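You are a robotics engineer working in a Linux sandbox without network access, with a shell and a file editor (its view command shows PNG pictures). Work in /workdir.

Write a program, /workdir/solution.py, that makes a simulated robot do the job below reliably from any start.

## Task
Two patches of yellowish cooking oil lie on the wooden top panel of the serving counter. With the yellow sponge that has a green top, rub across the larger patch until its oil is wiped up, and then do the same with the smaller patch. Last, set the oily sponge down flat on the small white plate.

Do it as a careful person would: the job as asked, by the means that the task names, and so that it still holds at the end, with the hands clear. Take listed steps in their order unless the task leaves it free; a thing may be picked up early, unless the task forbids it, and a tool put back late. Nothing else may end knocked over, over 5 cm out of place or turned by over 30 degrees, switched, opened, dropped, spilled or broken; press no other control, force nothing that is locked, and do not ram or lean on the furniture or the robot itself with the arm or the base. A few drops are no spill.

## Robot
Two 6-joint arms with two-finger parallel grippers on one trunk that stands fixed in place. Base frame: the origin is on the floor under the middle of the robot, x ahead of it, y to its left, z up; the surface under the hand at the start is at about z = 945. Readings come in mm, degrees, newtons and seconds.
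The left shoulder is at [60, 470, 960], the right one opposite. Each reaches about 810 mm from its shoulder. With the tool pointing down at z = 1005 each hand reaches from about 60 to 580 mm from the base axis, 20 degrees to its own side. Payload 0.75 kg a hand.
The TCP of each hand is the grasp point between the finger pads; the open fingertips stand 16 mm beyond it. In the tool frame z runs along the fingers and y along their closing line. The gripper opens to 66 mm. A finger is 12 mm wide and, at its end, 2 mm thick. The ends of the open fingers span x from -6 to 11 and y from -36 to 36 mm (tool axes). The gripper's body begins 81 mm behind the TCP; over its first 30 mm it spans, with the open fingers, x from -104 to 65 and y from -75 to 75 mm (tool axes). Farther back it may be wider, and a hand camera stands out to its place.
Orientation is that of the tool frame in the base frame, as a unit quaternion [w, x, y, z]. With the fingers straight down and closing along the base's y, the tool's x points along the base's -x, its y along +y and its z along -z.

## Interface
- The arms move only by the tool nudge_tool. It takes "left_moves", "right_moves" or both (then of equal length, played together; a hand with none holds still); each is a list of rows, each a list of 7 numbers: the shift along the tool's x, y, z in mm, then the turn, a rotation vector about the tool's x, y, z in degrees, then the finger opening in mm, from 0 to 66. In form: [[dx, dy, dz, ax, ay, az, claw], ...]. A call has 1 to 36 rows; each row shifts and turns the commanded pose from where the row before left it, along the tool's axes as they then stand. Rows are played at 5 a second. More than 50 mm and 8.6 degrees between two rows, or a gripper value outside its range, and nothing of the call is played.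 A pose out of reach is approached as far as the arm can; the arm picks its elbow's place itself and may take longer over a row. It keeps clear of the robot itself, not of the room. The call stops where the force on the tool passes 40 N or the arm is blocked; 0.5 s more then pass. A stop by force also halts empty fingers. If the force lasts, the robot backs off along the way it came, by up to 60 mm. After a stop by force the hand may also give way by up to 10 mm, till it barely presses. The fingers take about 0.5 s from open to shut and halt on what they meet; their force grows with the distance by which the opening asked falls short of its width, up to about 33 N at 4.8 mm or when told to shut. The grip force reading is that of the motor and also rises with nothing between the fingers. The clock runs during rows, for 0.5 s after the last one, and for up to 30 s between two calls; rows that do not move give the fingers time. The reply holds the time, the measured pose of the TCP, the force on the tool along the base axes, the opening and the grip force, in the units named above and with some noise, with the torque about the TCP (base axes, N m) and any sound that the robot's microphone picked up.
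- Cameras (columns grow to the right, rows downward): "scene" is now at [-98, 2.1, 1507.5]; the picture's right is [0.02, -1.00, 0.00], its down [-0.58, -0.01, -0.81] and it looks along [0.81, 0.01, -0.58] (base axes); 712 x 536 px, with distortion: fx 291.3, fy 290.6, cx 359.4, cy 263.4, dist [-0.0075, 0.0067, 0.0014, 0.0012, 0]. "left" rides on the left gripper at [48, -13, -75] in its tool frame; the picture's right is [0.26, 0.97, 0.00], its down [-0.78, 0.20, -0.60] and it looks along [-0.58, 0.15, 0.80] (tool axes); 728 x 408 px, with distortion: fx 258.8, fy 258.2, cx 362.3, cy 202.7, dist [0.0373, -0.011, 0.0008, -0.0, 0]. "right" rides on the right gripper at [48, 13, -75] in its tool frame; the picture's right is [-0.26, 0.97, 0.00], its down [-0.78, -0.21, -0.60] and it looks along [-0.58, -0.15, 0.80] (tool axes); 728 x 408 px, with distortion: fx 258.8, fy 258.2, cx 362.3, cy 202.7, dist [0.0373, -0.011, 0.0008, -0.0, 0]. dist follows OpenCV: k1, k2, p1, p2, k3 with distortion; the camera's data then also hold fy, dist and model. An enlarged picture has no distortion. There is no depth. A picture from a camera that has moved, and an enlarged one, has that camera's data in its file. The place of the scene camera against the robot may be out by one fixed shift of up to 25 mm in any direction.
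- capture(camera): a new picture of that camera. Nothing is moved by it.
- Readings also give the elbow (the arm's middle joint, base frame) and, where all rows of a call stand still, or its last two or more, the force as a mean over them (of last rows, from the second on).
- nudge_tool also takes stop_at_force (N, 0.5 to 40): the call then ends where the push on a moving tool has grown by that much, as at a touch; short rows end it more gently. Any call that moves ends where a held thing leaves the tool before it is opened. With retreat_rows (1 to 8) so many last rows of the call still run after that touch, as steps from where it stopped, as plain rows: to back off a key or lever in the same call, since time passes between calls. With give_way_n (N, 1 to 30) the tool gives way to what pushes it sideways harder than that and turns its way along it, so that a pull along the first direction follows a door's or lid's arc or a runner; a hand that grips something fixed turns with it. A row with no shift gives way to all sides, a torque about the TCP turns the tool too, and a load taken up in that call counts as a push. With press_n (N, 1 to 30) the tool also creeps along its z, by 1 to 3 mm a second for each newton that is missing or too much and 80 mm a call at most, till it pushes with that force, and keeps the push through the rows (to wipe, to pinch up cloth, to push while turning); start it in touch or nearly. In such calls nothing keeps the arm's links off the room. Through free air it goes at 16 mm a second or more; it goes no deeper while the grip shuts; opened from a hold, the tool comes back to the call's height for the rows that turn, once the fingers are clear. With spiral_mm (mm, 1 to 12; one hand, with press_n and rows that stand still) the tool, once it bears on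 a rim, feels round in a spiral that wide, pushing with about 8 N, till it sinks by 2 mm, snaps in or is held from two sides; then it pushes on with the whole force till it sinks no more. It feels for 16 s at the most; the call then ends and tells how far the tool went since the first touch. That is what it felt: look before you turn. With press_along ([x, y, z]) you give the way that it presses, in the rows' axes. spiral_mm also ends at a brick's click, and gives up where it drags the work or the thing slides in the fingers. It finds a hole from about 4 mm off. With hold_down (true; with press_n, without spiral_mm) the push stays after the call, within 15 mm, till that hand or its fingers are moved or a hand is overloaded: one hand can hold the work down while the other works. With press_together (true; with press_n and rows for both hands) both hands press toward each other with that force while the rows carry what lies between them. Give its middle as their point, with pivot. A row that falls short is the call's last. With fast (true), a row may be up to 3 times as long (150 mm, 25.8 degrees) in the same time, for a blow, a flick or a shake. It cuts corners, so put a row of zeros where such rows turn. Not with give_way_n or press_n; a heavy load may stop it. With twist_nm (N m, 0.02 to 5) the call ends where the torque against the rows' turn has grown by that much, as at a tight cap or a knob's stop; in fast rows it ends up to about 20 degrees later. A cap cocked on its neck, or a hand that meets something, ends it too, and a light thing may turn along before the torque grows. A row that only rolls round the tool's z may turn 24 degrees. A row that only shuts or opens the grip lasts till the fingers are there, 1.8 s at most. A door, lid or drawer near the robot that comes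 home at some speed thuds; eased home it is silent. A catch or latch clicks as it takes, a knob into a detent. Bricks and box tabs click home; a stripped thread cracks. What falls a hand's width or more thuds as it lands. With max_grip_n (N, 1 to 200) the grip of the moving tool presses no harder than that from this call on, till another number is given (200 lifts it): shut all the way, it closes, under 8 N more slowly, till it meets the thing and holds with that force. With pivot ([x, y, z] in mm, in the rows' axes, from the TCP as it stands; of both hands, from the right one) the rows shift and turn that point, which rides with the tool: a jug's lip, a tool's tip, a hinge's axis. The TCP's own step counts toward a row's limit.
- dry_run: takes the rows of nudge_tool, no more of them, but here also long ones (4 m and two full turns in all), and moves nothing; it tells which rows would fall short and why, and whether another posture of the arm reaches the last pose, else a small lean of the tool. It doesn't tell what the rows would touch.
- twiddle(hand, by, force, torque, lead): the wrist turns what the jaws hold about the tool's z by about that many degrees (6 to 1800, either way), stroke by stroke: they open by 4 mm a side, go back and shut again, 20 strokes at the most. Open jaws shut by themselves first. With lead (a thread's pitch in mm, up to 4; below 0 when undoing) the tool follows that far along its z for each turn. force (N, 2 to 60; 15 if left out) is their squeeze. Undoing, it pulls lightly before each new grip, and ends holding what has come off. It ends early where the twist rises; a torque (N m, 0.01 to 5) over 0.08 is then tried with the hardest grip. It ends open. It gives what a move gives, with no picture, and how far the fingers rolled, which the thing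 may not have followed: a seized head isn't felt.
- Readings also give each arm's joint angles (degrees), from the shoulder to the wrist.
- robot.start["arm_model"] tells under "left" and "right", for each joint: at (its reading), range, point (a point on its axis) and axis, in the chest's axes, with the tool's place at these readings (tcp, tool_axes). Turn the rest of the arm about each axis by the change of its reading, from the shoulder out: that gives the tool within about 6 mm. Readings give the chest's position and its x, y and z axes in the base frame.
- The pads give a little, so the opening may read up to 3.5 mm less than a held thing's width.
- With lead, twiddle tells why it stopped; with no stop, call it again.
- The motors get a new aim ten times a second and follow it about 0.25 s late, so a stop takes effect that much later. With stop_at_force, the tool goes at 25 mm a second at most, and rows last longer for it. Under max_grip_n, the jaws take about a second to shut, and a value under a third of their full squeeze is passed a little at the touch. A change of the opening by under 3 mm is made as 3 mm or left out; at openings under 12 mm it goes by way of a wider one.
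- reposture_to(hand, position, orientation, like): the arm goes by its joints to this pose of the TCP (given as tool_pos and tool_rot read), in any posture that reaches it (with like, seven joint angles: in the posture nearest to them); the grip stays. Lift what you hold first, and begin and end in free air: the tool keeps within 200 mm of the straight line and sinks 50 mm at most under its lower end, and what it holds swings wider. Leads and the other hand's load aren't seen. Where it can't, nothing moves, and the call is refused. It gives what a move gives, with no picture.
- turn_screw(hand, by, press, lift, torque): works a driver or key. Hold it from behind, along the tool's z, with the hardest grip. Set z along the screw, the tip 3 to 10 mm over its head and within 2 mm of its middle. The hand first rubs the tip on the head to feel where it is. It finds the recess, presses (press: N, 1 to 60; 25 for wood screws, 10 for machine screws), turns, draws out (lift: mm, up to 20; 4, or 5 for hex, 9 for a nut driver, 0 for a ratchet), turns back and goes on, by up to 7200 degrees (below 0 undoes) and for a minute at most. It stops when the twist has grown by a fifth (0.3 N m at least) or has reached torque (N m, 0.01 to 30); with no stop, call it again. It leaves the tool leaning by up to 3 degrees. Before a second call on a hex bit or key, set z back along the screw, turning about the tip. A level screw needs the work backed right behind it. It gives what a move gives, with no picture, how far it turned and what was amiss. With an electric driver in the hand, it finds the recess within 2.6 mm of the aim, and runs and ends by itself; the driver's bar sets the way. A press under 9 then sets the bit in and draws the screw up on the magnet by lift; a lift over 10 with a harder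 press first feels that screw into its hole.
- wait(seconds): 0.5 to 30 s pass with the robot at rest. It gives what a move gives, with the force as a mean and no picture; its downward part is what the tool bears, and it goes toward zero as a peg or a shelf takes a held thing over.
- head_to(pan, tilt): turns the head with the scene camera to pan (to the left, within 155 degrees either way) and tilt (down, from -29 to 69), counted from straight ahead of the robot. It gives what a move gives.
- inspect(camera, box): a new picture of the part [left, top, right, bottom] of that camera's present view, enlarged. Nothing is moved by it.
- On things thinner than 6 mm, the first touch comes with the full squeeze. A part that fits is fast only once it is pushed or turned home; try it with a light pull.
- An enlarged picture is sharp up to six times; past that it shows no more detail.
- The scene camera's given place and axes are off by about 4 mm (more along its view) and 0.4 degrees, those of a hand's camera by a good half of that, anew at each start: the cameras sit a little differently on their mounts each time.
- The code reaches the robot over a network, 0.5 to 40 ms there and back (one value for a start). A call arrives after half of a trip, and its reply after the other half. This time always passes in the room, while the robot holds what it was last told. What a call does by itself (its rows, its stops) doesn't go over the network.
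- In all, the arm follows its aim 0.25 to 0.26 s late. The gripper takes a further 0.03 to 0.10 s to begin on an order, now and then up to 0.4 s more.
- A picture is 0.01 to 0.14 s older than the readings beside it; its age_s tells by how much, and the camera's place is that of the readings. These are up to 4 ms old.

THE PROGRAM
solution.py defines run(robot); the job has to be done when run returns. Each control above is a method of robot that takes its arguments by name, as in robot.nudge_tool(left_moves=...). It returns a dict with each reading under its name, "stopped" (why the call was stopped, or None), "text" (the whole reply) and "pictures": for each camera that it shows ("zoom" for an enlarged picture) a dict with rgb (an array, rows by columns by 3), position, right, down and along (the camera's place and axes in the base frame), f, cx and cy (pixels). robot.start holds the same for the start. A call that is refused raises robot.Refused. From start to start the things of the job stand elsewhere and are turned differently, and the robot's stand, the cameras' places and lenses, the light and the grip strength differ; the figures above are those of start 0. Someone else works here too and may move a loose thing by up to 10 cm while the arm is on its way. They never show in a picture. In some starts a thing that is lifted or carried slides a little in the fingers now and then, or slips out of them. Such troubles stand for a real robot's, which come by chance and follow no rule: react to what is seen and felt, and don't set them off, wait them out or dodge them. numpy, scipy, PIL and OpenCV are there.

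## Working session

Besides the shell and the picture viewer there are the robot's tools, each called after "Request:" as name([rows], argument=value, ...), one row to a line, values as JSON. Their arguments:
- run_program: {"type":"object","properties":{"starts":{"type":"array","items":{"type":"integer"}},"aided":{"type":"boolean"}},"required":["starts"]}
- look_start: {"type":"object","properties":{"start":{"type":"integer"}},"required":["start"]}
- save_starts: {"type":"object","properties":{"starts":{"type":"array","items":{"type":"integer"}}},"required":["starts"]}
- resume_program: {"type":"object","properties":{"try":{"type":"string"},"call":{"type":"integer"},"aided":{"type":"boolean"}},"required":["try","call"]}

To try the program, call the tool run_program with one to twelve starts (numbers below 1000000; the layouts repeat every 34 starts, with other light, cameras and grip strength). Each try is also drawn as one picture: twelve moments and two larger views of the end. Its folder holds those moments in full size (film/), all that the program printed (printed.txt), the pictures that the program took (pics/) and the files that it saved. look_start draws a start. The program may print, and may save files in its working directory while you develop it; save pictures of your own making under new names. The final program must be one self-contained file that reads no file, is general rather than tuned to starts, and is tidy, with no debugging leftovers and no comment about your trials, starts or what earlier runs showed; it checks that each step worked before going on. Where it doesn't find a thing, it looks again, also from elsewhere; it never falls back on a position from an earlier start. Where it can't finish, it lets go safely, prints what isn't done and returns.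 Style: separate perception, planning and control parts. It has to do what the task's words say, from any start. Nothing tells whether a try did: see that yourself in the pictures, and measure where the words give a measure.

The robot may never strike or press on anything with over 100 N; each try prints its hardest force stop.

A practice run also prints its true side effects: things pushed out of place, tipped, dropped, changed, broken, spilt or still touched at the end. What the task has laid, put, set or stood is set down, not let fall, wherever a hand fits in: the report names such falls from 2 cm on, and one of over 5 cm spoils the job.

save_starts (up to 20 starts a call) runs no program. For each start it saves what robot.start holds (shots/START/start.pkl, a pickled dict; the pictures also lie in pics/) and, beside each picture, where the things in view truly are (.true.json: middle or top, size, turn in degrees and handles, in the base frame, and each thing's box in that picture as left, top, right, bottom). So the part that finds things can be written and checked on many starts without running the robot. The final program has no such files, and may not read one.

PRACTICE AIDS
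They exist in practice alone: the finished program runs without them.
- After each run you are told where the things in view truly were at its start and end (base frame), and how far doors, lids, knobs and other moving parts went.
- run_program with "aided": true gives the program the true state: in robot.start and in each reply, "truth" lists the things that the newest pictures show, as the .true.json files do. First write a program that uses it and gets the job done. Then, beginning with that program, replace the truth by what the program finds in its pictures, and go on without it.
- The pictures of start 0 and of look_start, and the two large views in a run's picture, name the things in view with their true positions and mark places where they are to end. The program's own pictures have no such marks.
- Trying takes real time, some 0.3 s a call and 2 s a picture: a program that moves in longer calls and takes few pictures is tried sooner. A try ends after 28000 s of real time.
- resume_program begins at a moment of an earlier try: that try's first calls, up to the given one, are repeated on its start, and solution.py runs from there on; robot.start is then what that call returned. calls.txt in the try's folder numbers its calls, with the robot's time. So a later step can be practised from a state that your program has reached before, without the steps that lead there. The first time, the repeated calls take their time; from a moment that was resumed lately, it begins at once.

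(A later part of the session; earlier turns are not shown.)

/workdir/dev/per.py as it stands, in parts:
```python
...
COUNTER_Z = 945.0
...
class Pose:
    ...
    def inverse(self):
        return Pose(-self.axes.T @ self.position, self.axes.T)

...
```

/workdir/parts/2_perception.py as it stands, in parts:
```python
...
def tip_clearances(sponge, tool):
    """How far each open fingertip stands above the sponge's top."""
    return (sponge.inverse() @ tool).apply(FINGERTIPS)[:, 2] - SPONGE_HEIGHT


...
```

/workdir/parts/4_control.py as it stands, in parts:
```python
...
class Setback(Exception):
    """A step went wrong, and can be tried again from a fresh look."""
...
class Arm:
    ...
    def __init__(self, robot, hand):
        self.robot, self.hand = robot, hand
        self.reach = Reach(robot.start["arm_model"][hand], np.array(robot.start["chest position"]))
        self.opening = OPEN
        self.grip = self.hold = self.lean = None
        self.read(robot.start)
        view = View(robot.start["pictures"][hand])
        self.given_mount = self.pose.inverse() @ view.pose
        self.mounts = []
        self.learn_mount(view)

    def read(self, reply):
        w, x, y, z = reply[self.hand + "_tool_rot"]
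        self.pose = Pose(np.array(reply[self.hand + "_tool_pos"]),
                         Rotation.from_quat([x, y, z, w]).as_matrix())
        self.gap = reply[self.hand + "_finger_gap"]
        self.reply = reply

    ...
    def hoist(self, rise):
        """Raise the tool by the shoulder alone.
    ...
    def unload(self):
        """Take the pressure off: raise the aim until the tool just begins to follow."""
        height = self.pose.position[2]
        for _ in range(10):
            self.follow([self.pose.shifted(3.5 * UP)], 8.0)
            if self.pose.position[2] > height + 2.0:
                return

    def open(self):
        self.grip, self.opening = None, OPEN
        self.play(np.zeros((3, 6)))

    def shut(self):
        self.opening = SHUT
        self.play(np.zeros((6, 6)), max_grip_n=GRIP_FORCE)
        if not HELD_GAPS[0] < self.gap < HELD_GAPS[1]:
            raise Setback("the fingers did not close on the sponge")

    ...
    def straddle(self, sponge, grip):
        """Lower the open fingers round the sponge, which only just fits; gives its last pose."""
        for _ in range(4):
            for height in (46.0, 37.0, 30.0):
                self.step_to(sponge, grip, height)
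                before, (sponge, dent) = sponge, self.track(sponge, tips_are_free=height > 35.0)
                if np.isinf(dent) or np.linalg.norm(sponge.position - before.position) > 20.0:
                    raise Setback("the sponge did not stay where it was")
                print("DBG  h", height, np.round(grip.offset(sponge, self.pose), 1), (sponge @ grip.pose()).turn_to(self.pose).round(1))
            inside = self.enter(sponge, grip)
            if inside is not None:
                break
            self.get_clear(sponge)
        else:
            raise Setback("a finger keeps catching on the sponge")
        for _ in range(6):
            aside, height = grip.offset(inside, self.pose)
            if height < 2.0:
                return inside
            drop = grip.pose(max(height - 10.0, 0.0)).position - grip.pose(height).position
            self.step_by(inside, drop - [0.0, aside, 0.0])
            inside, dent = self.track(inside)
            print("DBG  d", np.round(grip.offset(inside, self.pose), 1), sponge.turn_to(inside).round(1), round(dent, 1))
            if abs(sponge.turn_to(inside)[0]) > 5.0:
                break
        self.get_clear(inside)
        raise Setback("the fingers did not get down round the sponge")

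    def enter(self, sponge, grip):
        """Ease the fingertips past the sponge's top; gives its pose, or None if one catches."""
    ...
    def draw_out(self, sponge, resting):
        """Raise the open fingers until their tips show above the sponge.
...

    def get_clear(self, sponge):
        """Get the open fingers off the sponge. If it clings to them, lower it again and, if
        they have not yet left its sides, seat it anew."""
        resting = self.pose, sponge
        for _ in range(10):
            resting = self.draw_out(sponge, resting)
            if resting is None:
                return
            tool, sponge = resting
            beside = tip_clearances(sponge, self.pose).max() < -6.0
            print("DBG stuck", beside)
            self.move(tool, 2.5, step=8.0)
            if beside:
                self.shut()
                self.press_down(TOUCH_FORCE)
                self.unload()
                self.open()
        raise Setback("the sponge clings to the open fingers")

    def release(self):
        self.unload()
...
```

```bash
cd /workdir && cat parts/4_control.py | sed -n 420,709p | cut -c1-260
```

```text
        return next((arm for arm in self.arms.values() if arm.grip), None)

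    @property
    def goals(self):
        return [*(Goal(patch.centre, (-LANE_SHIFT, LANE_SHIFT)) for patch in self.patches),
                Goal(self.plate + PLATE_FLOOR * UP, (-30.0,))]

    def run(self):
        self.retry(self.survey)
        while self.patches:
            self.retry(self.wipe)
            self.patches.pop(0)
            print("done:", self.to_do.pop(0))
        self.retry(self.lay_on_plate)
        print("done:", self.to_do.pop(0))

    def retry(self, step):
        for _ in range(8):
            try:
                return step()
            except (Setback, self.robot.Refused) as trouble:
                print("trying again:", trouble)
                self.recover()
        raise GiveUp("too many setbacks")

    def recover(self):
        """Lift a held sponge clear and take empty hands out of the way."""
        for arm in self.arms.values():
            for _ in range(8):
                try:
                    if arm.grip:
                        arm.lift(self.head.area.z + CARRY_HEIGHT)
                    else:
                        arm.park()
                    break
                except (Setback, self.robot.Refused) as trouble:
                    print("while drawing back:", trouble)

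    def survey(self):
        for arm in self.arms.values():
            arm.park()
        self.head.measure_level()
        for reach in self.reaches.values():
            reach.shift = (COUNTER_Z - self.head.area.z) * UP
        self.plate, _ = self.head.plate()
        self.patches = self.head.patches()
        print("DBG level", self.head.area.z, [(p.centre.round(), p.area) for p in self.patches])

    def free_counter(self):
        free = self.free.without(self.plate, PLATE_RADIUS)
        for patch in self.patches:
            free = free.without(patch.centre, patch.radius + 10.0)
        return free

    def locate_plate(self):
        """Find the plate again. While the hand may hide it, a new place has to show twice."""
        sightings = [self.plate]
        steps = self.step_aside(self.holder, self.plate, PLATE_RADIUS + 60.0) if self.holder else ()
        for _ in chain([None], steps):
            found = self.head.plate_near(self.plate, 110.0)
            if found and level_distance(np.array(sightings), found[0]).min() < 10.0:
                break
            print("DBG plate doubt", found)
            sightings += [found[0]] if found else []
        else:
            found = self.head.plate()
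        self.plate = found[0]

    def take_sponge(self, serves):
        """The arm that holds the sponge with a grip that serves, after a relay if need be."""
        for _ in range(4):
            for_relay = not self.holder and self.pick_up().for_relay
            self.locate_plate()
            if not for_relay and serves(self.holder):
                return self.holder
            self.relay(self.holder)
        raise GiveUp("no grip on the sponge reaches the place")

    def pick_up(self):
        """Find the sponge, choose a grip and lift it; gives the pick that was made."""
        self.locate_plate()
        sponge = self.head.sponge(self.plate)
        self.free = self.head.free_counter(sponge.position, self.plate)
        pick = None
        for _ in range(4):
            plan = plan_pick(self.reaches, sponge, self.goals, self.free_counter(),
                             self.relay_cost, pick and pick.grip.hand)
            print("DBG plan", plan, sponge.position.round(1), sponge.heading.round(1), self.plate.round(1))
            if plan is None:
                raise GiveUp("the sponge is out of reach")
            if plan == pick:
                break
            if pick and pick.grip.hand != plan.grip.hand:
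                self.arms[pick.grip.hand].park()
            pick, seen = plan, self.gauge(plan.grip, plan.heading, sponge)
        arm = self.arms[pick.grip.hand]
        seen = arm.straddle(seen, pick.grip)
        self.set_shift(arm, seen.position - sponge.position)
        arm.close_on(seen, pick.grip)
        dbg(arm, "closed")
        arm.lift(self.head.area.z + CARRY_HEIGHT)
        dbg(arm, "lifted")
        return pick

    def set_shift(self, arm, shift):
        self.gauged.add(arm.hand)
        for hand, reach in self.reaches.items():
            if hand == arm.hand or hand not in self.gauged:
                reach.shift = shift

    def gauge(self, grip, heading, sponge):
        """Bring the hand over the sponge; gives the sponge's pose as that arm reads it."""
        arm = self.arms[grip.hand]
        expected = Pose.level(sponge.position + arm.reach.shift, heading)
        arm.move(expected @ grip.pose(LOOK_HEIGHT), 15.0)
        view = arm.look(tips_are_free=True)
        if sponge_has_moved(self.head.zoom(Area.around(sponge.position, 180.0)), sponge):
            raise Setback("the sponge has been moved")
        seen = fit_sponge(view, green_outline(view), expected, 30.0, 5.0)
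        if seen is None or np.linalg.norm(seen.position - expected.position) > 60.0:
            raise Setback("the hand camera doesn't see the sponge where it should be")
        self.set_shift(arm, seen.position - sponge.position)
        print("DBG gauge", arm.reach.shift.round(1), expected.turn_to(seen).round(1), len(arm.mounts))
        return seen

    def carry_over(self, arm, point, heading):
        """Take the sponge to above a point of the map, as low as the things on the way allow."""
        low = self.free.without(self.plate, PLATE_RADIUS).is_passable(arm.sponge_point, point)
        z = self.head.area.z + (CARRY_HEIGHT if low else HIGH_CARRY_HEIGHT)
        if not low: print("DBG high carry")
        arm.carry(point, heading, z)

    def step_aside(self, arm, centre, radius):
        """Hold the sponge in one place after another that should leave this circle in view."""
        for point in plan_steps_aside(arm.reach, arm.grip, arm.sponge_point, self.head.eye,
                                      centre, radius, self.free):
            self.carry_over(arm, point, arm.reach.outward(point))
            print("DBG aside", (point - centre).round())
            yield

    def set_down(self, arm, point, heading, force):
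        """Bring the held sponge to bear on a point of the map."""
        height = arm.touch_down(point, heading, force)
        dbg(arm, f"touch {height:.1f} off {(arm.sponge_point - point).round(1)}")
        if height > 18.0:
            raise Setback("the sponge came down on something")

    def leave(self, arm):
        arm.release()
        dbg(arm, "released")
        self.recover()

    def relay(self, arm):
        """Lay the sponge on the counter where a better grip can take it."""
        _, point, heading = plan_relay(self.reaches, arm.grip, arm.sponge_point, self.goals,
                                       self.free_counter())
        print("DBG relay", point, heading)
        if point is None:
            raise GiveUp("no grip on the sponge reaches the place")
        self.carry_over(arm, point, heading)
        self.set_down(arm, point, heading, TOUCH_FORCE)
        self.leave(arm)
        self.relay_cost += 1.0

    def wipe(self):
        """Rub the first patch, and then what is left of it, until the wood is clean."""
        oil, film_rounds = self.patches[0].points, 0
        for _ in range(7):
            arm = self.take_sponge(lambda arm: self.lanes(arm, oil))
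            for lane in self.lanes(arm, oil):
                self.rub(arm, *lane)
            oil, film = self.leftovers(arm)
            if not len(oil):
                if not len(film) or film_rounds == 2:
                    return
                film_rounds += 1
            oil = np.vstack([oil, film])
        raise GiveUp("some oil does not come off")

    def leftovers(self, arm):
        """The oil and film left of the first patch. What moves with the arm is only its shadow."""
        patch, *others = self.patches
        earlier = None
        for _ in self.step_aside(arm, patch.centre, patch.radius + 70.0):
            found = self.head.leftovers(patch, others)
            print("DBG left", found and [len(points) for points in found])
            if found and earlier:
                return map(common_points, found, earlier)
            if found and not any(map(len, found)):
                return found
            earlier = found or earlier
        if earlier:
            return earlier
        raise Setback("the wiped place is hidden")

    def lanes(self, arm, oil):
        rim = self.plate + PLATE_RADIUS * direction(np.arange(0.0, 360.0, 5.0))
        obstacles = np.vstack([rim, *(patch.points for patch in self.patches[1:])])
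        return plan_lanes(arm.reach, arm.grip, oil, obstacles)

    def rub(self, arm, radius, low, high):
        now = arm.reach.outward(arm.sponge_point)
        first, second = sorted((low, high), key=lambda angle: abs(angle - now))
        point = arc_point(arm.reach, radius, first, self.head.area.z)
        self.carry_over(arm, point, first)
        self.set_down(arm, point, first, RUB_FORCE)
        arm.sweep([second, first] * (STROKES_PER_LANE // 2))
        dbg(arm, f"swept {radius:.0f} {np.radians(high - low) * radius:.0f} {(arm.sponge_point - point).round(1)}")

    def lay_on_plate(self):
        """Lay the sponge on the plate, and look at how it lies."""
        if self.holder or not self.lies_in_plate():
            self.set_on_plate()
            if not self.lies_in_plate():
                raise Setback("the sponge doesn't lie flat in the plate")

    def set_on_plate(self):
        """Set the sponge down in the middle of the plate and let go."""
        arm = self.take_sponge(lambda arm: self.plate_aim(arm) is not None)
        point, tilt = self.plate_aim(arm)
        print("DBG lean", arm.grip.tilt, tilt)
        heading = arm.reach.outward(point)
        expected = pitched_sponge(point, heading, (tilt - arm.grip.tilt) / 2)
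        arm.lean_to(tilt)
        for _ in range(3):
            self.carry_over(arm, point, heading)
            self.check_plate()
            self.set_down(arm, point, heading, TOUCH_FORCE)
            self.check_plate()
            seen = self.head.held_sponge(expected)
            print("DBG held", seen and (seen.position - expected.position).round(1), (point - self.plate).round(1))
            if seen is None or min(level_distance(seen.position, place)
                                   for place in (point, self.plate)) < 8.0:
                break
            arm.reach.shift = arm.reach.shift - 0.8 * (seen.position - expected.position)
        self.leave(arm)

    def lies_in_plate(self):
        self.locate_plate()
        sponge = self.head.sponge(self.plate)
        slant = np.degrees(np.arccos(sponge.axes[2, 2]))
        print("DBG final", level_distance(sponge.position, self.plate), slant, (sponge.position - self.plate).round(1))
        return level_distance(sponge.position, self.plate) < 24.0 and slant < 6.0

    def plate_aim(self, arm):
        return plan_plate_aim(arm.reach, arm.grip, self.plate)

    def check_plate(self):
        """Make sure that what shows of the plate beside the hand is still in its place."""
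        found = self.head.plate_near(self.plate, 110.0)
        print("DBG check", found and (found[0] - self.plate).round(1))
        if found and np.linalg.norm(found[0] - self.plate) > 8.0:
            raise Setback("the plate has been moved")

    def let_go(self):
        """Lay a held sponge on the nearest free place of the counter and clear the hands."""
        arm = self.holder
        if arm:
            try:
                points, _ = self.free_counter().spots()
                headings = arm.reach.outward(points)
                cost = np.linalg.norm(points - arm.sponge_point, axis=1) + limited(
                    arm.reach.pick_strain(arm.grip, points, headings))
                if len(points) and np.isfinite(cost.min()):
                    point, heading = points[cost.argmin()], headings[cost.argmin()]
                    self.carry_over(arm, point, heading)
                else:
                    point, heading = np.r_[arm.sponge_point[:2], self.head.area.z], arm.pose.heading
                arm.touch_down(point, heading, TOUCH_FORCE)
                arm.release()
            except (Setback, self.robot.Refused) as trouble:
                print("while laying the sponge down:", trouble)
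            arm.grip = None
        self.recover()


def dbg(arm, text):
    r, h = arm.reply, arm.hand
    print("DBG", r["time_s"], text, arm.pose.position.round(1), "F", r[h + "_contact_force"], "gap", arm.gap, "el", r[h + "_joint angles"][3],
          [(t["centre"], t["top_z"]) for t in r.get("truth", []) if t["name"] == "sponge"])


def run(robot):
    job = Job(robot)
    try:
        job.run()
    except GiveUp as reason:
        job.let_go()
        print(f"Stopped: {reason}. Not done: {'; '.join(job.to_do)}.")
    print("DBG" + " " * 3000)
```

```bash
cd /workdir && cat parts/1_geometry.py parts/2_perception.py
```

```text
"""Wipe two patches of oil off the counter with the sponge, then lay the sponge on the plate.

The head camera maps the counter. A hand camera guides the jaws round the sponge and
tells how the map is shifted against that arm. Lengths are in mm, angles in degrees,
forces in newtons.
"""
from dataclasses import dataclass
from itertools import chain

import cv2
import numpy as np
from scipy import ndimage
from scipy.optimize import least_squares
from scipy.spatial import cKDTree
from scipy.spatial.transform import Rotation

COUNTER_Z = 945.0
SPONGE_LENGTH, SPONGE_WIDTH, SPONGE_HEIGHT = 94.3, 63.7, 32.0
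PLATE_RADIUS, PLATE_RIM, PLATE_FLOOR = 85.1, 20.0, 6.0
HANDS = ("left", "right")
UP = np.array([0.0, 0.0, 1.0])


# ---------------------------------------------------------------------------------------
# Geometry
# ---------------------------------------------------------------------------------------

def turn(vector):
    """The rotation matrix of a rotation vector."""
    return Rotation.from_rotvec(vector, degrees=True).as_matrix()


def bearing(vector):
    """The direction of vectors, as seen from above."""
    return np.degrees(np.arctan2(vector[..., 1], vector[..., 0]))


def direction(heading):
    """Level unit vectors along the given headings."""
    angle = np.radians(heading)
    return np.stack([np.cos(angle), np.sin(angle), np.zeros_like(angle)], -1)


def level_distance(points, other):
    """How far points lie from another, as seen from above."""
    return np.linalg.norm(points[..., :2] - other[:2], axis=-1)


def wrapped(angle, period=360.0):
    return (angle + period / 2) % period - period / 2


@dataclass
class Pose:
    position: np.ndarray
    axes: np.ndarray

    @staticmethod
    def level(position, heading):
        return Pose(np.asarray(position, float), turn(heading * UP))

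    @property
    def heading(self):
        return wrapped(bearing(self.axes[:, 1]) - 90.0)

    def __matmul__(self, other):
        return Pose(self.apply(other.position), self.axes @ other.axes)

    def inverse(self):
        return Pose(-self.axes.T @ self.position, self.axes.T)

    def apply(self, points):
        return np.asarray(points) @ self.axes.T + self.position

    def shifted(self, shift):
        return Pose(self.position + shift, self.axes)

    def turned(self, vector, pivot):
        """This pose, turned about the pivot by a rotation vector."""
        spin = turn(vector)
        return Pose(pivot + spin @ (self.position - pivot), spin @ self.axes)

    def turn_to(self, other):
        """The rotation vector, in this pose's axes, that leads to the other pose's axes."""
        return Rotation.from_matrix(self.axes.T @ other.axes).as_rotvec(degrees=True)


class View:
    """A picture with the model of the camera that took it."""

    def __init__(self, picture):
        self.rgb = np.asarray(picture["rgb"])
        left, _, right = np.linalg.svd([picture[k] for k in ("right", "down", "along")])
        self.pose = Pose(np.asarray(picture["position"], float), (left @ right).T)
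        self.focal = np.array([picture["f"], picture.get("fy", picture["f"])])
        self.centre = np.array([picture["cx"], picture["cy"]])
        self.dist = np.asarray(picture.get("dist", np.zeros(5)), float)
        self.size = np.array(self.rgb.shape[1::-1])

    def project(self, points):
        local = self.pose.inverse().apply(points)
        x, y = (local[..., k] / np.maximum(local[..., 2], 1.0) for k in (0, 1))
        k1, k2, p1, p2 = self.dist[:4]
        r2 = np.minimum(x * x + y * y, 4.0)
        radial = 1 + k1 * r2 + k2 * r2 * r2
        bent = np.stack([x * radial + 2 * p1 * x * y + p2 * (r2 + 2 * x * x),
                         y * radial + p1 * (r2 + 2 * y * y) + 2 * p2 * x * y], -1)
        return bent * self.focal + self.centre

    def on_level(self, pixels, z):
        """Where the rays through the pixels meet the level plane at height z."""
        bent = (np.asarray(pixels, float).reshape(-1, 1, 2) - self.centre) / self.focal
        plain = cv2.undistortPoints(bent, np.eye(3), self.dist).reshape(-1, 2)
        rays = np.c_[plain, np.ones(len(plain))] @ self.pose.axes.T
        depth = (z - self.pose.position[2]) / np.minimum(rays[:, 2:], -1e-3)
        return self.pose.position + rays * depth

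    def pixels_per_mm(self, point):
        return self.focal[0] / np.linalg.norm(point - self.pose.position)


@dataclass
class Area:
    """A level rectangle."""
    low: np.ndarray
    high: np.ndarray
    z: float

    @staticmethod
    def around(point, half_sizes):
        return Area(point[:2] - half_sizes, point[:2] + half_sizes, point[2])

    @property
    def corners(self):
        return np.array([[x, y, self.z] for x in (self.low[0], self.high[0])
                         for y in (self.low[1], self.high[1])])


# ---------------------------------------------------------------------------------------
# Perception
# ---------------------------------------------------------------------------------------

def disc(radius):
    return cv2.getStructuringElement(cv2.MORPH_ELLIPSE, (2 * max(1, round(radius)) + 1,) * 2)


class TopView:
    """A picture resampled onto a level area; rows run along x and columns along y."""

    def __init__(self, view, area, cell):
        self.cell = cell
        x, y = np.meshgrid(*(np.arange(area.low[k], area.high[k], cell) for k in (0, 1)),
                           indexing="ij")
        self.points = np.stack([x, y, np.full_like(x, area.z)], -1)
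        pixels = view.project(self.points).astype(np.float32)
        blur = max(0.6, 0.5 * cell * view.pixels_per_mm(area.corners.mean(0)))
        smooth = cv2.GaussianBlur(view.rgb.astype(np.float32), (0, 0), blur)
        rgb = cv2.remap(smooth, pixels[..., 0], pixels[..., 1], cv2.INTER_LINEAR)
        self.log = np.log(rgb + 4.0)
        red, green, blue = np.moveaxis(self.log, -1, 0)
        self.warmth = red - blue
        self.seen = np.all((pixels >= 1) & (pixels <= view.size - 2), -1)
        self.bright = self.seen & (red > np.percentile(red, 80) - 0.7)
        self.green = self.seen & (green > red + 0.1) & (green > blue + 0.05)

    def grown(self, mask, mm):
        return cv2.dilate(mask.astype(np.uint8), disc(mm / self.cell)) > 0

    def shrunk(self, mask, mm):
        return cv2.erode(mask.astype(np.uint8), disc(mm / self.cell)) > 0

    def opened(self, mask, mm):
        return self.grown(self.shrunk(mask, mm), mm)

    def closed(self, mask, mm):
        return self.shrunk(self.grown(mask, mm), mm)

    def near(self, centre, mm):
        return level_distance(self.points, centre) < mm

    def tint(self, usable):
        """Each cell's log colour less that of the usable wood beside it along the grain."""
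        tint = np.zeros_like(self.log)
        window = 2 * round(90.0 / self.cell) + 1
        columns = np.arange(usable.shape[1])
        for row in np.flatnonzero(usable.sum(1) > window / 4):
            known = columns[usable[row]]
            for channel in range(3):
                line = self.log[row, :, channel]
                wood = ndimage.median_filter(line[known], min(window, len(known)), mode="reflect")
                tint[row, :, channel] = line - np.interp(columns, known, wood)
        return tint


def pad_points():
    """Points on the sponge's green pad. The sponge's frame lies mid-underside, x lengthwise."""
    corner, arc = 7.8, direction(np.linspace(0.0, 90.0, 6))
    centre = np.array([SPONGE_LENGTH / 2 - corner, SPONGE_WIDTH / 2 - corner, SPONGE_HEIGHT])
    return np.vstack([(centre + (corner - inset) * arc - depth * UP) * [sx, sy, 1]
                      for depth, inset in ((5.6, 0.0), (0.6, 0.0), (0.0, 0.6))
                      for sx in (-1, 1) for sy in (-1, 1)])


PAD = pad_points()


def green_outline(view):
    """The edge of the largest green region, except where something dark hides it.

    Each row holds a pixel and the outward direction there.
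    """
    red, green, blue = cv2.split(cv2.GaussianBlur(view.rgb.astype(np.float32), (0, 0), 0.8))
    greenish = (green - red > 0.05 * green + 2) & (green > blue)
    greenish = cv2.morphologyEx(greenish.astype(np.uint8), cv2.MORPH_OPEN, disc(1))
    labels, _ = ndimage.label(greenish)
    votes = np.bincount(labels[green ** 2 > 1.35 * (red + 3) * (blue + 3)], minlength=2)
    votes[0] = 0
    if votes.max() < 60:
        return np.empty((0, 4))
    pad = labels == votes.argmax()
    contours, _ = cv2.findContours(pad.astype(np.uint8), cv2.RETR_EXTERNAL, cv2.CHAIN_APPROX_NONE)
    edge = max(contours, key=len)[:, 0].astype(float)
    outward = (np.roll(edge, -3, 0) - np.roll(edge, 3, 0))[:, ::-1] * [-1, 1]
    outward /= np.linalg.norm(outward, axis=1, keepdims=True) + 1e-9
    steps = np.arange(-2.75, 4.5, 0.5)
    across = edge[:, None] + outward[:, None] * steps[:, None]
    profile, blues = (ndimage.map_coordinates(layer, [across[..., 1], across[..., 0]], order=1)
                      for layer in (red, blue))
    inner, outer = profile[:, :1], profile[:, -1:]
    clear = ((outer > 1.2 * inner + 25) & ((outer > 105) | (outer > blues[:, -1:] + 30)))[:, 0]
    risen = np.clip((profile - inner) / np.maximum(outer - inner, 1.0), 0.0, 1.0)
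    outline = np.c_[edge + outward * (4.5 - 0.5 * risen.sum(1, keepdims=True)), outward][clear]
    return outline[::max(1, len(outline) // 150)]


def outline_misfit(view, sponge, outline):
    """How far, in mm, each outline pixel lies outside the pad of a sponge at that pose."""
    pixels = view.project(sponge.apply(PAD))
    hull = pixels[cv2.convexHull(pixels.astype(np.float32), returnPoints=False)[:, 0]]
    normals = (np.roll(hull, -1, 0) - hull)[:, ::-1] * [1, -1]
    normals /= np.linalg.norm(normals, axis=1, keepdims=True) + 1e-9
    beyond = outline[:, :2] @ normals.T - np.sum(hull * normals, 1)
    facing = outline[:, 2:] @ normals.T >= 0.0
    return np.where(facing, beyond, -np.inf).max(1) / view.pixels_per_mm(sponge.position)


def fit_sponge(view, outline, guess, shift_slack, tilt_slack, tolerance=1.3):
    """The sponge's pose that explains the outline, or None if none near the guess does."""
    if len(outline) < 30:
        return None
    slack = np.array([*[shift_slack] * 3, tilt_slack, tilt_slack, shift_slack])

    def pose(change):
        return Pose(guess.position + change[:3], turn(change[3:]) @ guess.axes)

    def errors(change):
        return np.r_[outline_misfit(view, pose(change), outline) / 0.4, change / slack]

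    fitted = pose(least_squares(errors, np.zeros(6), loss="soft_l1", max_nfev=60).x)
    misfit = np.abs(outline_misfit(view, fitted, outline))
    return fitted if np.percentile(misfit, 85) < tolerance else None


def dent_depth(view, sponge, outline):
    """How far the outline strays locally from the pad. Points far off belong to something else."""
    misfit = np.abs(outline_misfit(view, sponge, outline))
    return np.percentile(misfit[misfit < 8.0], 98)


def fit_held_sponge(view, guess):
    """Where a squeezed sponge rests at the guess's height, from an end that shows, or None."""
    outline = green_outline(view)
    if len(outline) < 30:
        return None
    sponge, top = guess, view.on_level(outline[:, :2], guess.position[2] + SPONGE_HEIGHT)
    for from_end in (SPONGE_LENGTH, 24.0, 18.0):
        ends = outline[np.abs(sponge.inverse().apply(top)[:, 0]) > SPONGE_LENGTH / 2 - from_end]
        if len(ends) < 20:
            return None
        fit = least_squares(lambda shift: np.r_[outline_misfit(
            view, sponge.shifted([*shift, 0.0]), ends), shift / 20.0], np.zeros(2), loss="soft_l1")
        sponge = sponge.shifted([*fit.x, 0.0])
    firm = np.linalg.svd(fit.jac, compute_uv=False).min() > 1.5
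    return sponge if firm and np.median(np.abs(fit.fun)) < 2.0 else None


def come_to_rest(view, sponge, z):
    """Slide a fitted pose along the line of sight until its lowest edge lies on the level z."""
    rise = np.abs(sponge.axes[2, :2]) @ [SPONGE_LENGTH / 2, SPONGE_WIDTH / 2]
    sight = sponge.apply(SPONGE_HEIGHT * UP) - view.pose.position
    return sponge.shifted(sight * (z + rise - sponge.position[2]) / sight[2])


def spot_sponge(view, z):
    """A rough pose of the sponge on the level z from its green top, or None."""
    outline = green_outline(view)
    if len(outline) < 30:
        return None
    top = view.on_level(outline[:, :2], z + SPONGE_HEIGHT - 2.0)[:, :2]
    centre, (side, other_side), heading = cv2.minAreaRect(top.astype(np.float32))
    if not 40.0 < max(side, other_side) < 160.0:
        return None
    return Pose.level([*centre, z], heading + 90.0 * (other_side > side))


def sponge_has_moved(view, sponge):
    """Whether the part of the sponge that shows has left the given pose."""
    outline = green_outline(view)
    return len(outline) >= 30 and np.percentile(
        np.abs(outline_misfit(view, sponge, outline)), 70) > 2.5


def find_plate(view, area):
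    """The middle of the plate's foot and its apparent radius, from its pale rim, or None."""
    top = TopView(view, Area(area.low, area.high, area.z + PLATE_RIM), 2.0)
    usable = (top.bright & ~top.green).astype(np.float32)
    warmth = np.minimum(top.warmth, 0.9)

    def ring_mean(inner, outer):
        steps = np.arange(-round(outer / top.cell), round(outer / top.cell) + 1) * top.cell
        radius = np.hypot(steps[:, None], steps)
        ring = ((radius > inner) & (radius < outer)).astype(np.float32)
        total, count = (cv2.filter2D(layer, -1, ring, borderType=cv2.BORDER_CONSTANT)
                        for layer in (warmth * usable, usable))
        return np.where(count > 0.2 * ring.sum(), total / np.maximum(count, 1.0), np.nan)

    contrast = np.nan_to_num(ring_mean(PLATE_RADIUS + 3, PLATE_RADIUS + 25)
                             - ring_mean(PLATE_RADIUS - 20, PLATE_RADIUS - 3))
    for _ in range(3):
        guess = top.points[np.unravel_index(contrast.argmax(), contrast.shape)]
        circle = fit_rim(top, guess)
        if circle is not None:
            return np.r_[circle[:2], area.z], circle[2]
        contrast[top.near(guess, PLATE_RADIUS)] = 0.0
    return None


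def fit_rim(top, guess):
    """A plate-sized pale circle (x, y, radius) near the guess, or None."""
    radii = np.arange(PLATE_RADIUS - 18, PLATE_RADIUS + 18, 1.0)
    spokes = guess + direction(np.arange(0.0, 360.0, 4.0))[:, None] * radii[:, None]
    cells = np.moveaxis((spokes - top.points[0, 0])[..., :2] / top.cell, -1, 0)
    blue, warmth, bright = (ndimage.map_coordinates(layer.astype(float), cells, order=1)
                            for layer in (top.log[..., 2], top.warmth, top.bright))
    rise = warmth[:, 6:] - warmth[:, :-6]
    fall = blue[:, :-6] - blue[:, 6:]
    strength = np.where((bright[:, :-6] > 0.9) & (rise > 0.05), rise + 0.3 * fall, 0.0)
    spoke = np.flatnonzero(strength.max(1) > 0.12)
    if len(spoke) < 0.28 * len(spokes):
        return None
    step = strength[spoke].argmax(1)
    edges = spokes[spoke, step + 3, :2]
    fit = least_squares(lambda c: np.linalg.norm(edges - c[:2], axis=1) - c[2],
                        [*guess[:2], PLATE_RADIUS], loss="cauchy")
    on_rim = np.abs(fit.fun) < 2.0
    white = on_rim & (warmth[spoke, step] < 0.2)
    enough = white.sum() > 0.28 * len(spokes) or on_rim.sum() > 0.6 * len(spokes)
    return fit.x if enough and abs(fit.x[2] - PLATE_RADIUS) < 8.0 else None


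@dataclass
class Patch:
    points: np.ndarray
    area: float

    @property
    def centre(self):
        return (self.points.min(0) + self.points.max(0)) / 2

    @property
    def radius(self):
        return np.linalg.norm(self.points - self.centre, axis=1).max()


def oil_cues(top, usable):
    """How much darker in blue, how much yellower and how much more shaded each cell is.

    Oil takes blue out of the wood's colour, whereas shade dims red as well.
    """
    usable = usable & ~top.grown(top.tint(usable)[..., 2] < -0.2, 4.0)
    red, green, blue = np.moveaxis(top.tint(usable), -1, 0)
    return -blue, 2 * green - red - blue, -red


def find_oil(view, area):
    """The two clearest patches of oil in the area, the larger first."""
    top = TopView(view, area, 2.0)
    by_sponge = top.grown(top.opened(top.green, 4.0), 38.0)
    usable = top.shrunk(top.bright, 4.0) & ~by_sponge
    darker, yellower, shade = oil_cues(top, usable)
    stained = usable & (darker > 0.15)
    cores = top.opened(top.closed(stained & (yellower > 0.0), 4.0), 6.0)
    labels, count = ndimage.label(ndimage.binary_fill_holes(cores))
    found = []
    for core in (labels == k for k in range(1, count + 1)):
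        mask = core | (stained & top.grown(core, 6.0))
        patch = Patch(top.points[mask], mask.sum() * top.cell ** 2)
        border = top.grown(mask, 20.0) & ~mask & top.seen & ~by_sponge
        compact = patch.area > max(400.0, 1.1 * patch.radius ** 2) and patch.radius < 80.0
        yellow = yellower[core].mean() > 0.04 and np.percentile(darker[core], 75) > 0.25
        sharp = np.median(darker[top.grown(mask, 8.0) & ~top.grown(mask, 2.0)]) < 0.05
        if compact and yellow and sharp and np.mean(shade[border] > 0.25) < 0.04:
            found.append((yellower[core].sum(), patch))
    clearest = sorted(found, key=lambda item: -item[0])[:2]
    return sorted((patch for _, patch in clearest), key=lambda patch: -patch.area)


def find_leftovers(view, area, patch, others):
    """What is left round a wiped patch: points of oil, and points on the edge of a thin film.

    Gives None if the place is hidden.
    """
    top = TopView(view, area, 1.5)
    usable = top.shrunk(top.bright, 5.0) & ~top.grown(top.opened(top.green, 3.0), 38.0)
    for other in others:
        usable &= ~top.near(other.centre, other.radius + 18.0)
    if not usable[top.near(patch.centre, patch.radius + 5.0)].all():
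        return None
    zone = usable & top.near(patch.centre, patch.radius + 35.0)
    darker, yellower, _ = oil_cues(top, usable)
    oil = top.opened(zone & (darker > 0.18) & (yellower > 0.02), 1.5)
    smooth = ndimage.gaussian_filter(top.log[..., 0], (2.0, 0.7))
    step = np.roll(smooth, 2, 1) - np.roll(smooth, -2, 1)
    step -= ndimage.median_filter(step, (1, 15))
    labels, _ = ndimage.label(top.shrunk(zone, 4.0) & (np.abs(step) > 0.012))
    sizes = np.bincount(labels.ravel()) * top.cell ** 2
    film = (labels > 0) & (sizes[labels] > 50.0)
    return top.points[oil], top.points[film]


def common_points(points, others):
    """Those of the points that have one of the others close by."""
    return points[cKDTree(others).query(points)[0] < 4.0]


def find_free_counter(view, area, sponge, plate):
    """Points of the counter and, for each, the distance to the nearest edge or foreign thing."""
    top = TopView(view, area, 4.0)
    grey, wood = np.percentile(top.warmth[top.bright], [3, 80])
    free = top.bright & ~top.opened(top.warmth < grey + 0.3 * (wood - grey), 12.0)
    free &= top.tint(free)[..., 0] > -0.3
    free |= top.near(sponge, 66.0) | top.grown(top.green, 16.0)
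    free |= top.near(plate, PLATE_RADIUS + 36.0)
    clearance = ndimage.distance_transform_edt(np.pad(free, 1))[1:-1, 1:-1] * top.cell
    return top.points[::2, ::2].reshape(-1, 3), clearance[::2, ::2].ravel()


FINGERTIPS = np.array([[8.2, -33.0, 16.0], [8.2, 33.0, 16.0]])


def tip_clearances(sponge, tool):
    """How far each open fingertip stands above the sponge's top."""
    return (sponge.inverse() @ tool).apply(FINGERTIPS)[:, 2] - SPONGE_HEIGHT


def find_fingertip(view, tool, tip):
    """The pixel of an open finger's outermost corner, or None if it doesn't stand out."""
    expected, ahead = view.project(tool.apply([tip, tip + [1.0, -0.6 * np.sign(tip[1]), 0.6]]))
    half, scale = 26, 4
    corner = np.round(expected).astype(int) - half
    window = view.rgb[corner[1]:corner[1] + 2 * half, corner[0]:corner[0] + 2 * half, 0]
    window = cv2.resize(window.astype(np.float32), None, fx=scale, fy=scale,
                        interpolation=cv2.INTER_CUBIC)
    dark, light = np.percentile(window, [3, 70])
    if light < dark + 50:
        return None
    labels, _ = ndimage.label(window < (dark + light) / 2)
    finger = np.argwhere(labels == 1 + np.bincount(labels.ravel())[1:].argmax())[:, ::-1]
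    outward = finger @ (ahead - expected) / np.linalg.norm(ahead - expected)
    return corner + (finger[outward > outward.max() - 2].mean(0) + 0.5) / scale - 0.5


def camera_on_tool(view, tool):
    """Where the hand camera truly sits on the tool, from the open fingertips, or None."""
    pixels = [find_fingertip(view, tool, tip) for tip in FINGERTIPS]
    if any(pixel is None for pixel in pixels):
        return None
    fit = least_squares(lambda shift: np.ravel(
        view.project(tool.apply(FINGERTIPS - shift)) - pixels), np.zeros(3))
    if np.abs(fit.fun).max() > 1.5 or np.linalg.norm(fit.x) > 12.0:
        return None
    return (tool.inverse() @ view.pose).shifted(fit.x)
```

```bash
cd /workdir && cat parts/3_planning.py; cat build.sh exp.sh; ls dev | head -100
```

```text
# ---------------------------------------------------------------------------------------
# Planning
# ---------------------------------------------------------------------------------------

CARRY_HEIGHT, HIGH_CARRY_HEIGHT = 34.0, 56.0
LOOK_HEIGHT = 65.0
TIP_CLEARANCE = 9.0
TOP_HEIGHT = SPONGE_HEIGHT - TIP_CLEARANCE
LANE_SHIFT = 16.0
OBSTACLE_MARGIN = 18.0
SPOT_CLEARANCE = 62.0
TILTS = (0.0, 10.0, 20.0, 30.0, 38.0, 45.0, 50.0)
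MAX_TILT = 56.0


@dataclass(frozen=True)
class Grip:
    """A hold across the sponge's width; the fingers lean forward along it for more reach."""
    hand: str
    tilt: float

    @property
    def cost(self):
        """Upright fingertips snag on the sponge's top edge; leaning far, the camera sees little."""
        return 1.5 * (self.tilt < 30.0) + abs(self.tilt - 30.0) / 200.0

    def pose(self, height=0.0):
        """The tool in the sponge's frame, at this height on the line that it comes in along."""
        lean = np.radians(self.tilt)
        back = 0.35 * self.tilt + 0.6 * height * np.tan(lean)
        up = TIP_CLEARANCE + 16.0 * np.cos(lean) + 10.0 * np.sin(lean) + height
        return Pose(np.array([-back, 0.0, up]), turn([0.0, 180.0 - self.tilt, 0.0]))

    def offset(self, sponge, tool):
        """How far the tool stands to the side of this grip on the sponge, and above it."""
        return ((sponge.inverse() @ tool).position - self.pose().position)[1:]


GRIPS = [Grip(hand, tilt) for hand in HANDS for tilt in TILTS]


class Reach:
    """What one arm reaches. Its shift takes points of the map to the arm's own readings."""

    def __init__(self, model, chest):
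        joints = np.array(model["point"])
        self.shoulder = joints[1] + chest
        self.upper = np.linalg.norm(joints[3] - joints[1])
        self.fore = np.linalg.norm(joints[5] - joints[3])
        self.hand = np.linalg.norm(model["tcp"] - joints[5])
        self.shift = np.zeros(3)

    def outward(self, points):
        """The heading from the shoulder to points of the map."""
        return bearing(points + self.shift - self.shoulder)

    def raised(self, tool, rise):
        """The tool's pose after the shoulder alone has raised it that far."""
        wrist = tool.apply(-self.hand * UP)
        axis = np.cross(direction(bearing(wrist - self.shoulder)), UP)
        lever = np.cross(axis, tool.position - self.shoulder)[2]
        return tool.turned(axis * np.degrees(rise / lever), self.shoulder)

    def posture(self, tool, points, heading):
        """The wrist's place from the shoulder, and the forearm's slope in radians."""
        along, up = (tool.position - self.hand * tool.axes[:, 2])[[0, 2]]
        wrist = points + self.shift + along * direction(heading) + up * UP - self.shoulder
        span = np.linalg.norm(wrist, axis=-1)
        fold = (span ** 2 + self.fore ** 2 - self.upper ** 2) / (2 * span * self.fore)
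        return wrist, np.arcsin(wrist[..., 2] / span) - np.arccos(np.clip(fold, -1.0, 1.0))

    def strain(self, grip, points, heading, height=0.0):
        """How near the arm is to its limits with the sponge at these points: 0 easy, 1 limit.

        The elbow has to stay bent: near full stretch the joints' friction reads as a collision.
        """
        tool = grip.pose(height)
        wrist, slope = self.posture(tool, points, heading)
        span, radius = np.linalg.norm(wrist, axis=-1), np.linalg.norm(wrist[..., :2], axis=-1)
        aside = wrapped(heading - bearing(wrist))
        forward, down = tool.axes[0, 2] * np.cos(np.radians(aside)), -tool.axes[2, 2]
        bend = np.degrees(np.arccos(forward * np.cos(slope) - down * np.sin(slope)))
        roll = np.degrees(np.arctan2(tool.axes[0, 2] * np.sin(np.radians(aside)),
                                     forward * np.sin(slope) + down * np.cos(slope)))
        longest = self.upper + self.fore - 26.0
        measures = ((span, longest - 75.0, longest), (radius, 280.0, 160.0),
                    (bend, 45.0, 9.0), (bend, 108.0, 122.0),
                    (np.abs(roll), 45.0, 100.0), (np.abs(aside), 70.0, 140.0))
        return np.max([np.maximum((value - easy) / (limit - easy), 0.0)
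                       for value, easy, limit in measures], 0)

    def pick_strain(self, grip, points, heading):
        return np.maximum(self.strain(grip, points, heading),
                          self.strain(grip, points, heading, LOOK_HEIGHT))

    def goal_strain(self, grip, goal):
        heading = self.outward(goal.point)
        return max(self.strain(grip, goal.point + step * direction(heading), heading)
                   for step in goal.span)

    def view_clearance(self, grip, points, eye, centre):
        """How far round the centre the eye sees the counter, with the sponge over these points."""
        heading = self.outward(points)
        wrist, slope = self.posture(grip.pose(CARRY_HEIGHT), points, heading)
        forearm = np.cos(slope)[:, None] * direction(heading) + np.sin(slope)[:, None] * UP
        base = self.shoulder - self.shift
        joints = (points + CARRY_HEIGHT * UP, base + wrist, base + wrist - self.fore * forearm)
        clearance = np.inf
        for link, widths in enumerate(((55.0, 80.0, 110.0, 90.0), (60.0, 55.0, 55.0, 55.0, 55.0))):
            for share, width in zip(np.linspace(0.0, 1.0, len(widths)), widths):
                ray = joints[link] + share * (joints[link + 1] - joints[link]) - eye
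                scale = (centre[2] - eye[2]) / ray[:, 2]
                cast = np.linalg.norm(eye + ray * scale[:, None] - centre, axis=1)
                clearance = np.minimum(clearance, cast - width * scale)
        return clearance


@dataclass
class Goal:
    """A place that the sponge has to reach, with the nearest and farthest steps out from it."""
    point: np.ndarray
    span: tuple


@dataclass
class FreeCounter:
    points: np.ndarray
    clearance: np.ndarray

    def without(self, centre, radius):
        distance = level_distance(self.points, centre) - radius
        return FreeCounter(self.points, np.minimum(self.clearance, distance))

    def is_passable(self, start, end):
        """Whether nothing stands in the way of a sponge carried low from start to end."""
        way = np.linspace(start[:2], end[:2], 30)
        return self.clearance[cKDTree(self.points[:, :2]).query(way)[1]].min() > 58.0

    def spots(self):
        """The places with room for the sponge, and a cost that grows as the room gets tight."""
        roomy = self.clearance > SPOT_CLEARANCE
        return self.points[roomy], np.maximum(0.0, 95.0 - self.clearance[roomy]) / 50.0


def work_cost(reach, grip, goals):
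    """How hard the goals are with this grip; a later one out of reach means a change of grip."""
    strains = [reach.goal_strain(grip, goal) for goal in goals]
    if strains[0] > 1.0:
        return np.inf
    return (max(strain for strain in strains if strain <= 1.0) + grip.cost
            + 3.0 * sum(strain > 1.0 for strain in strains))


def limited(strain):
    return np.where(strain <= 1.0, strain, np.inf)


def plan_relay(reaches, carrier, start, goals, free):
    """Where the carrying grip should lay the sponge for a better one: (cost, point, heading)."""
    points, tightness = free.spots()
    best = (np.inf, None, None)
    detour = level_distance(points, start) / 1000.0
    for worker in GRIPS if len(points) else []:
        reach = reaches[worker.hand]
        cost = work_cost(reach, worker, goals)
        for aside in (0.0, -25.0, 25.0) if cost < best[0] else ():
            taking = reach.outward(points) + aside
            take = limited(reach.pick_strain(worker, points, taking) + 0.15)
            for laying in (wrapped(taking), wrapped(taking + 180.0)):
                lay = limited(reaches[carrier.hand].pick_strain(carrier, points, laying))
                total = cost + 0.5 * (take + lay) + tightness + detour + abs(aside) / 200.0
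                k = total.argmin()
                if total[k] < best[0]:
                    best = (total[k], points[k], laying[k])
    return best


@dataclass(frozen=True)
class Pick:
    grip: Grip
    heading: float
    for_relay: bool


def plan_pick(reaches, sponge, goals, free, relay_cost, favoured):
    """The best way to take the sponge, or None if no arm reaches it.

    The grip serves the goals itself, or else carries the sponge to where another can.
    """
    best, lowest = None, np.inf
    for for_relay in (False, True):
        for grip in GRIPS:
            reach = reaches[grip.hand]
            strain, heading = min((reach.pick_strain(grip, sponge.position, heading), heading)
                                  for heading in wrapped(sponge.heading + np.array([0.0, 180.0])))
            cost = 0.5 * limited(strain) + 0.3 * (grip.hand != favoured)
            if not for_relay:
                cost += work_cost(reach, grip, goals)
            elif cost + relay_cost < lowest:
                cost += relay_cost + grip.cost + plan_relay(
                    reaches, grip, sponge.position, goals, free)[0]
            else:
                continue
            if cost < lowest:
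                best, lowest = Pick(grip, heading, for_relay), cost
    return best


def plan_lanes(reach, grip, oil, obstacles):
    """Arcs about the shoulder that cover the oil and miss the obstacles: (radius, from, to).

    On such an arc only the shoulder swings, so the sponge keeps its height and pressure.
    """
    def polar(points):
        return level_distance(points + reach.shift, reach.shoulder), reach.outward(points)

    radii, angles = polar(oil)
    obstacle_radii, obstacle_angles = polar(obstacles)
    middle, centre = (radii.min() + radii.max()) / 2, (angles.min() + angles.max()) / 2
    shift = max(LANE_SHIFT, np.ptp(radii) / 2 + 25.0 - SPONGE_LENGTH / 2)

    def lanes_about(middle):
        for radius in (middle, middle + shift, middle - shift):
            degree = np.radians(radius)
            half = max(np.ptp(angles) / 2 * degree + 18.0, 40.0)
            in_lane = np.abs(obstacle_radii - radius) < SPONGE_LENGTH / 2 + OBSTACLE_MARGIN
            ahead = (obstacle_angles[in_lane] - centre) * degree
            margin = SPONGE_WIDTH / 2 + OBSTACLE_MARGIN
            low = max(-half, ahead[ahead < 0].max(initial=-np.inf) + margin)
            high = min(half, ahead[ahead >= 0].min(initial=np.inf) - margin)
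            point = arc_point(reach, radius, centre, oil[0, 2])
            if high - low > 25.0 and reach.strain(grip, point, centre) <= 1.0:
                yield radius, centre + low / degree, centre + high / degree

    def coverage(lanes):
        passes = sum((np.abs(radii - radius) < SPONGE_LENGTH / 2 - 12.0)
                     & (np.abs(angles - np.clip(angles, low, high)) * np.radians(radius) < 8.0)
                     for radius, low, high in lanes)
        return np.sum(np.sqrt(np.minimum(passes, 2)))

    return max((list(lanes_about(middle + offset)) for offset in (0.0, -10.0, 10.0, -20.0, 20.0)),
               key=coverage)


def arc_point(reach, radius, angle, z):
    """The point of the map at this distance and heading from the shoulder."""
    return np.r_[(reach.shoulder - reach.shift + radius * direction(angle))[:2], z]


def plan_steps_aside(reach, grip, start, eye, centre, radius, free):
    """Places well apart to hold the sponge in, with the eye seeing that far round the centre."""
    points = free.points
    hidden = np.maximum(0.0, radius - reach.view_clearance(grip, points, eye, centre))
    cost = (limited(reach.strain(grip, points, reach.outward(points)) + 0.1)
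            + hidden / 15.0 + np.maximum(0.0, 75.0 - free.clearance) / 20.0
            + level_distance(points, start) / 200.0)
    places = []
    while len(places) < 4 and np.isfinite(cost.min()):
        places.append(points[cost.argmin()])
        cost[level_distance(points, places[-1]) < 90.0] = np.inf
    return places


def plan_plate_aim(reach, grip, plate):
    """Where on the plate's floor to lay the sponge and with what tilt, or None if out of reach.

    For a far plate the fingers lean further forward and aim a little short of its middle.
    """
    heading = reach.outward(plate)
    for short in np.arange(0.0, 19.0):
        point = plate + PLATE_FLOOR * UP - short * direction(heading)
        tilt = min(grip.tilt + 1.5 * short, grip.tilt + 10.0, MAX_TILT)
        if reach.strain(Grip(grip.hand, tilt), point, heading) <= 1.0:
            return point, tilt
    return None


def pitched_sponge(point, heading, pitch):
    """The pose of a sponge over the point that rests on its near end."""
    near_end = point - SPONGE_LENGTH / 2 * direction(heading)
    return Pose.level(point, heading).turned(pitch * direction(heading - 90.0), near_end)



cd /workdir; cat parts/1_geometry.py parts/2_perception.py parts/3_planning.py parts/4_control.py > solution.py; cp solution.py dev/per.py
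cd /workdir; cat parts/1_geometry.py parts/2_perception.py parts/3_planning.py parts/4_control.py | sed '/^def run(robot)/,$d' | cat - $1 > solution.py
a1.py
a2.py
a3.py
a4.py
a5.py
a6.py
a7.py
common.py
e1.py
e2.py
e3.py
e4.py
e5.py
e6.py
e7.py
e8.py
e8_base.py
e9.py
layouts.pkl
lib.py
m0.png
m1.png
m2.png
m3.png
m4.png
mont.py
o.png
o0.png
o1.png
parts_v13
parts_v18
parts_v22
per.py
per_old.py
s1.py
s2.py
s3.py
seqs.pkl
summ.py
t1.py
t10.py
t11.py
t2.py
t20.py
t21.py
t22.py
t23.py
t24.py
t25.py
t26.py
t27.py
t28.py
t29.py
t3.py
t30.py
t31.py
t32.py
t33.py
t34.py
t35.py
t36.py
t37.py
t38.py
t39.py
t4.py
t40.py
t5.py
t6.py
t7.py
t8.py
t9.py
v.png
v2.png
```

```bash
cd /workdir && cp -r parts dev/parts_v23 && python3 - <<'EOF'
p='parts/4_control.py'
s=open(p).read()
def rep(a,b,n=1):
    global s
    assert s.count(a)==n,(a,s.count(a))
    s=s.replace(a,b)
rep('''        self.grip = self.hold = self.lean = None
''','''        self.grip = self.hold = self.lean = None
        self.flanked = None  # the sponge's pose while the open fingers may be beside it
''')
rep('''            inside = self.enter(sponge, grip)
            if inside is not None:
                break
            self.get_clear(sponge)
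''','''            self.flanked = sponge
            inside = self.enter(sponge, grip)
            if inside is not None:
                break
            self.get_clear()
''')
rep('''                break
        self.get_clear(inside)
        raise Setback("the fingers did not get down round the sponge")
''','''                break
        raise Setback("the fingers did not get down round the sponge")
''')
rep('''    def get_clear(self, sponge):
        """Get the open fingers off the sponge. If it clings to them, lower it again and, if
        they have not yet left its sides, seat it anew."""
        resting = self.pose, sponge
        for _ in range(10):
            resting = self.draw_out(sponge, resting)
            if resting is None:
                return
            tool, sponge = resting
            beside = tip_clearances(sponge, self.pose).max() < -6.0
''','''    def get_clear(self):
        """Get the open fingers off the sponge.

        If it clings to them, lower it again and, if they have not left its sides, seat it anew.
        """
        resting = self.pose, self.flanked
        for _ in range(10):
            resting = self.draw_out(self.flanked, resting)
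            if resting is None:
                self.flanked = None
                return
            tool, self.flanked = resting
            beside = tip_clearances(self.flanked, self.pose).max() < -6.0
''')
rep('''        self.unload()
        self.open()
        self.get_clear(self.pose @ self.hold.inverse())
''','''        self.unload()
        self.flanked = self.pose @ self.hold.inverse()
        self.open()
        self.get_clear()
''')
rep('''        self.shut()
        hold = sponge.inverse() @ self.pose
''','''        self.shut()
        self.flanked = None
        hold = sponge.inverse() @ self.pose
''')
rep('''            self.open()
        self.hoist(COUNTER_Z + 110.0''','''            self.open()
        if self.flanked:
            self.get_clear()
        self.hoist(COUNTER_Z + 110.0''')
open(p,'w').write(s)
EOF
sh build.sh; cat dev/e6.py; echo ------; cat dev/s2.py; echo -----; ls runs/031_start219 runs/031_start219/film; cat runs/031_start219/report.txt 2>/dev/null | head -40
```

```text
def run(robot):
    job = Job(robot)
    try:
        job.retry(job.survey)
        job.retry(lambda: job.take_sponge(lambda arm: True))
        job.patches_ = job.patches
        job.patches = []
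        for k in range(3):
            job.retry(job.set_on_plate); print("DBG lies", job.lies_in_plate())
    except GiveUp as reason:
        job.let_go()
        print("Stopped", reason)
    print("DBG" + " " * 3000)
------
import sys,re,glob
for f in sorted(glob.glob(f'/workdir/runs/{sys.argv[1]}_start*/printed.txt'),key=lambda f:int(f.split('start')[1].split('/')[0])):
    L=open(f).read().split('\n'); out=[]; ne=nr=0; gaps=[]; hs=[]
    for l in L:
        if l.startswith('DBG plan'):
            m=re.search(r"hand='(\w)\w+', tilt=(\d+).*for_relay=(\w)",l); t=m and m[1]+m[2]+('R' if m[3]=='T' else '')
            if not out or out[-1]!=t: out.append(str(t))
        elif l.startswith('DBG  e'): ne+=1
        elif l.startswith('DBG  r'): nr+=1
        elif ' closed ' in l: out.append(f'e{ne}'); ne=0
        elif ' released ' in l: out.append(f'r{nr}'); nr=0
        elif ' touch ' in l: hs.append(round(float(l.split()[3]))); gaps.append(float(l.split('gap ')[1].split()[0]))
        elif ' swept ' in l: out.append('~')
        elif l.startswith(('DBG left','DBG held','DBG lost','DBG stuck','DBG plate')): out.append(re.sub(r'\s+',' ',l[4:]))
        elif l.startswith('DBG final'): out.append('final %.0f %.1f'%tuple(map(float,l.split()[2:4])))
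        elif l.startswith('DBG check None'): out.append('nocheck')
        elif l.startswith('done'): out.append('OK')
        elif l and not l.startswith('DBG'): out.append('<<'+l[:150]+'>>')
    print(f.split('/')[-2][4:],' '.join(out),'| h',hs and (min(hs),max(hs)),'gap',gaps and (min(gaps),max(gaps)))
-----
runs/031_start219:
calls.txt
film
film.png
pics
printed.txt
solution.py

runs/031_start219/film:
00_0s.png
01_15s.png
02_25s.png
03_43s.png
04_59s.png
05_82s.png
06_99s.png
07_118s.png
08_136s.png
09_161s.png
10_186s.png
11_216s.png
```

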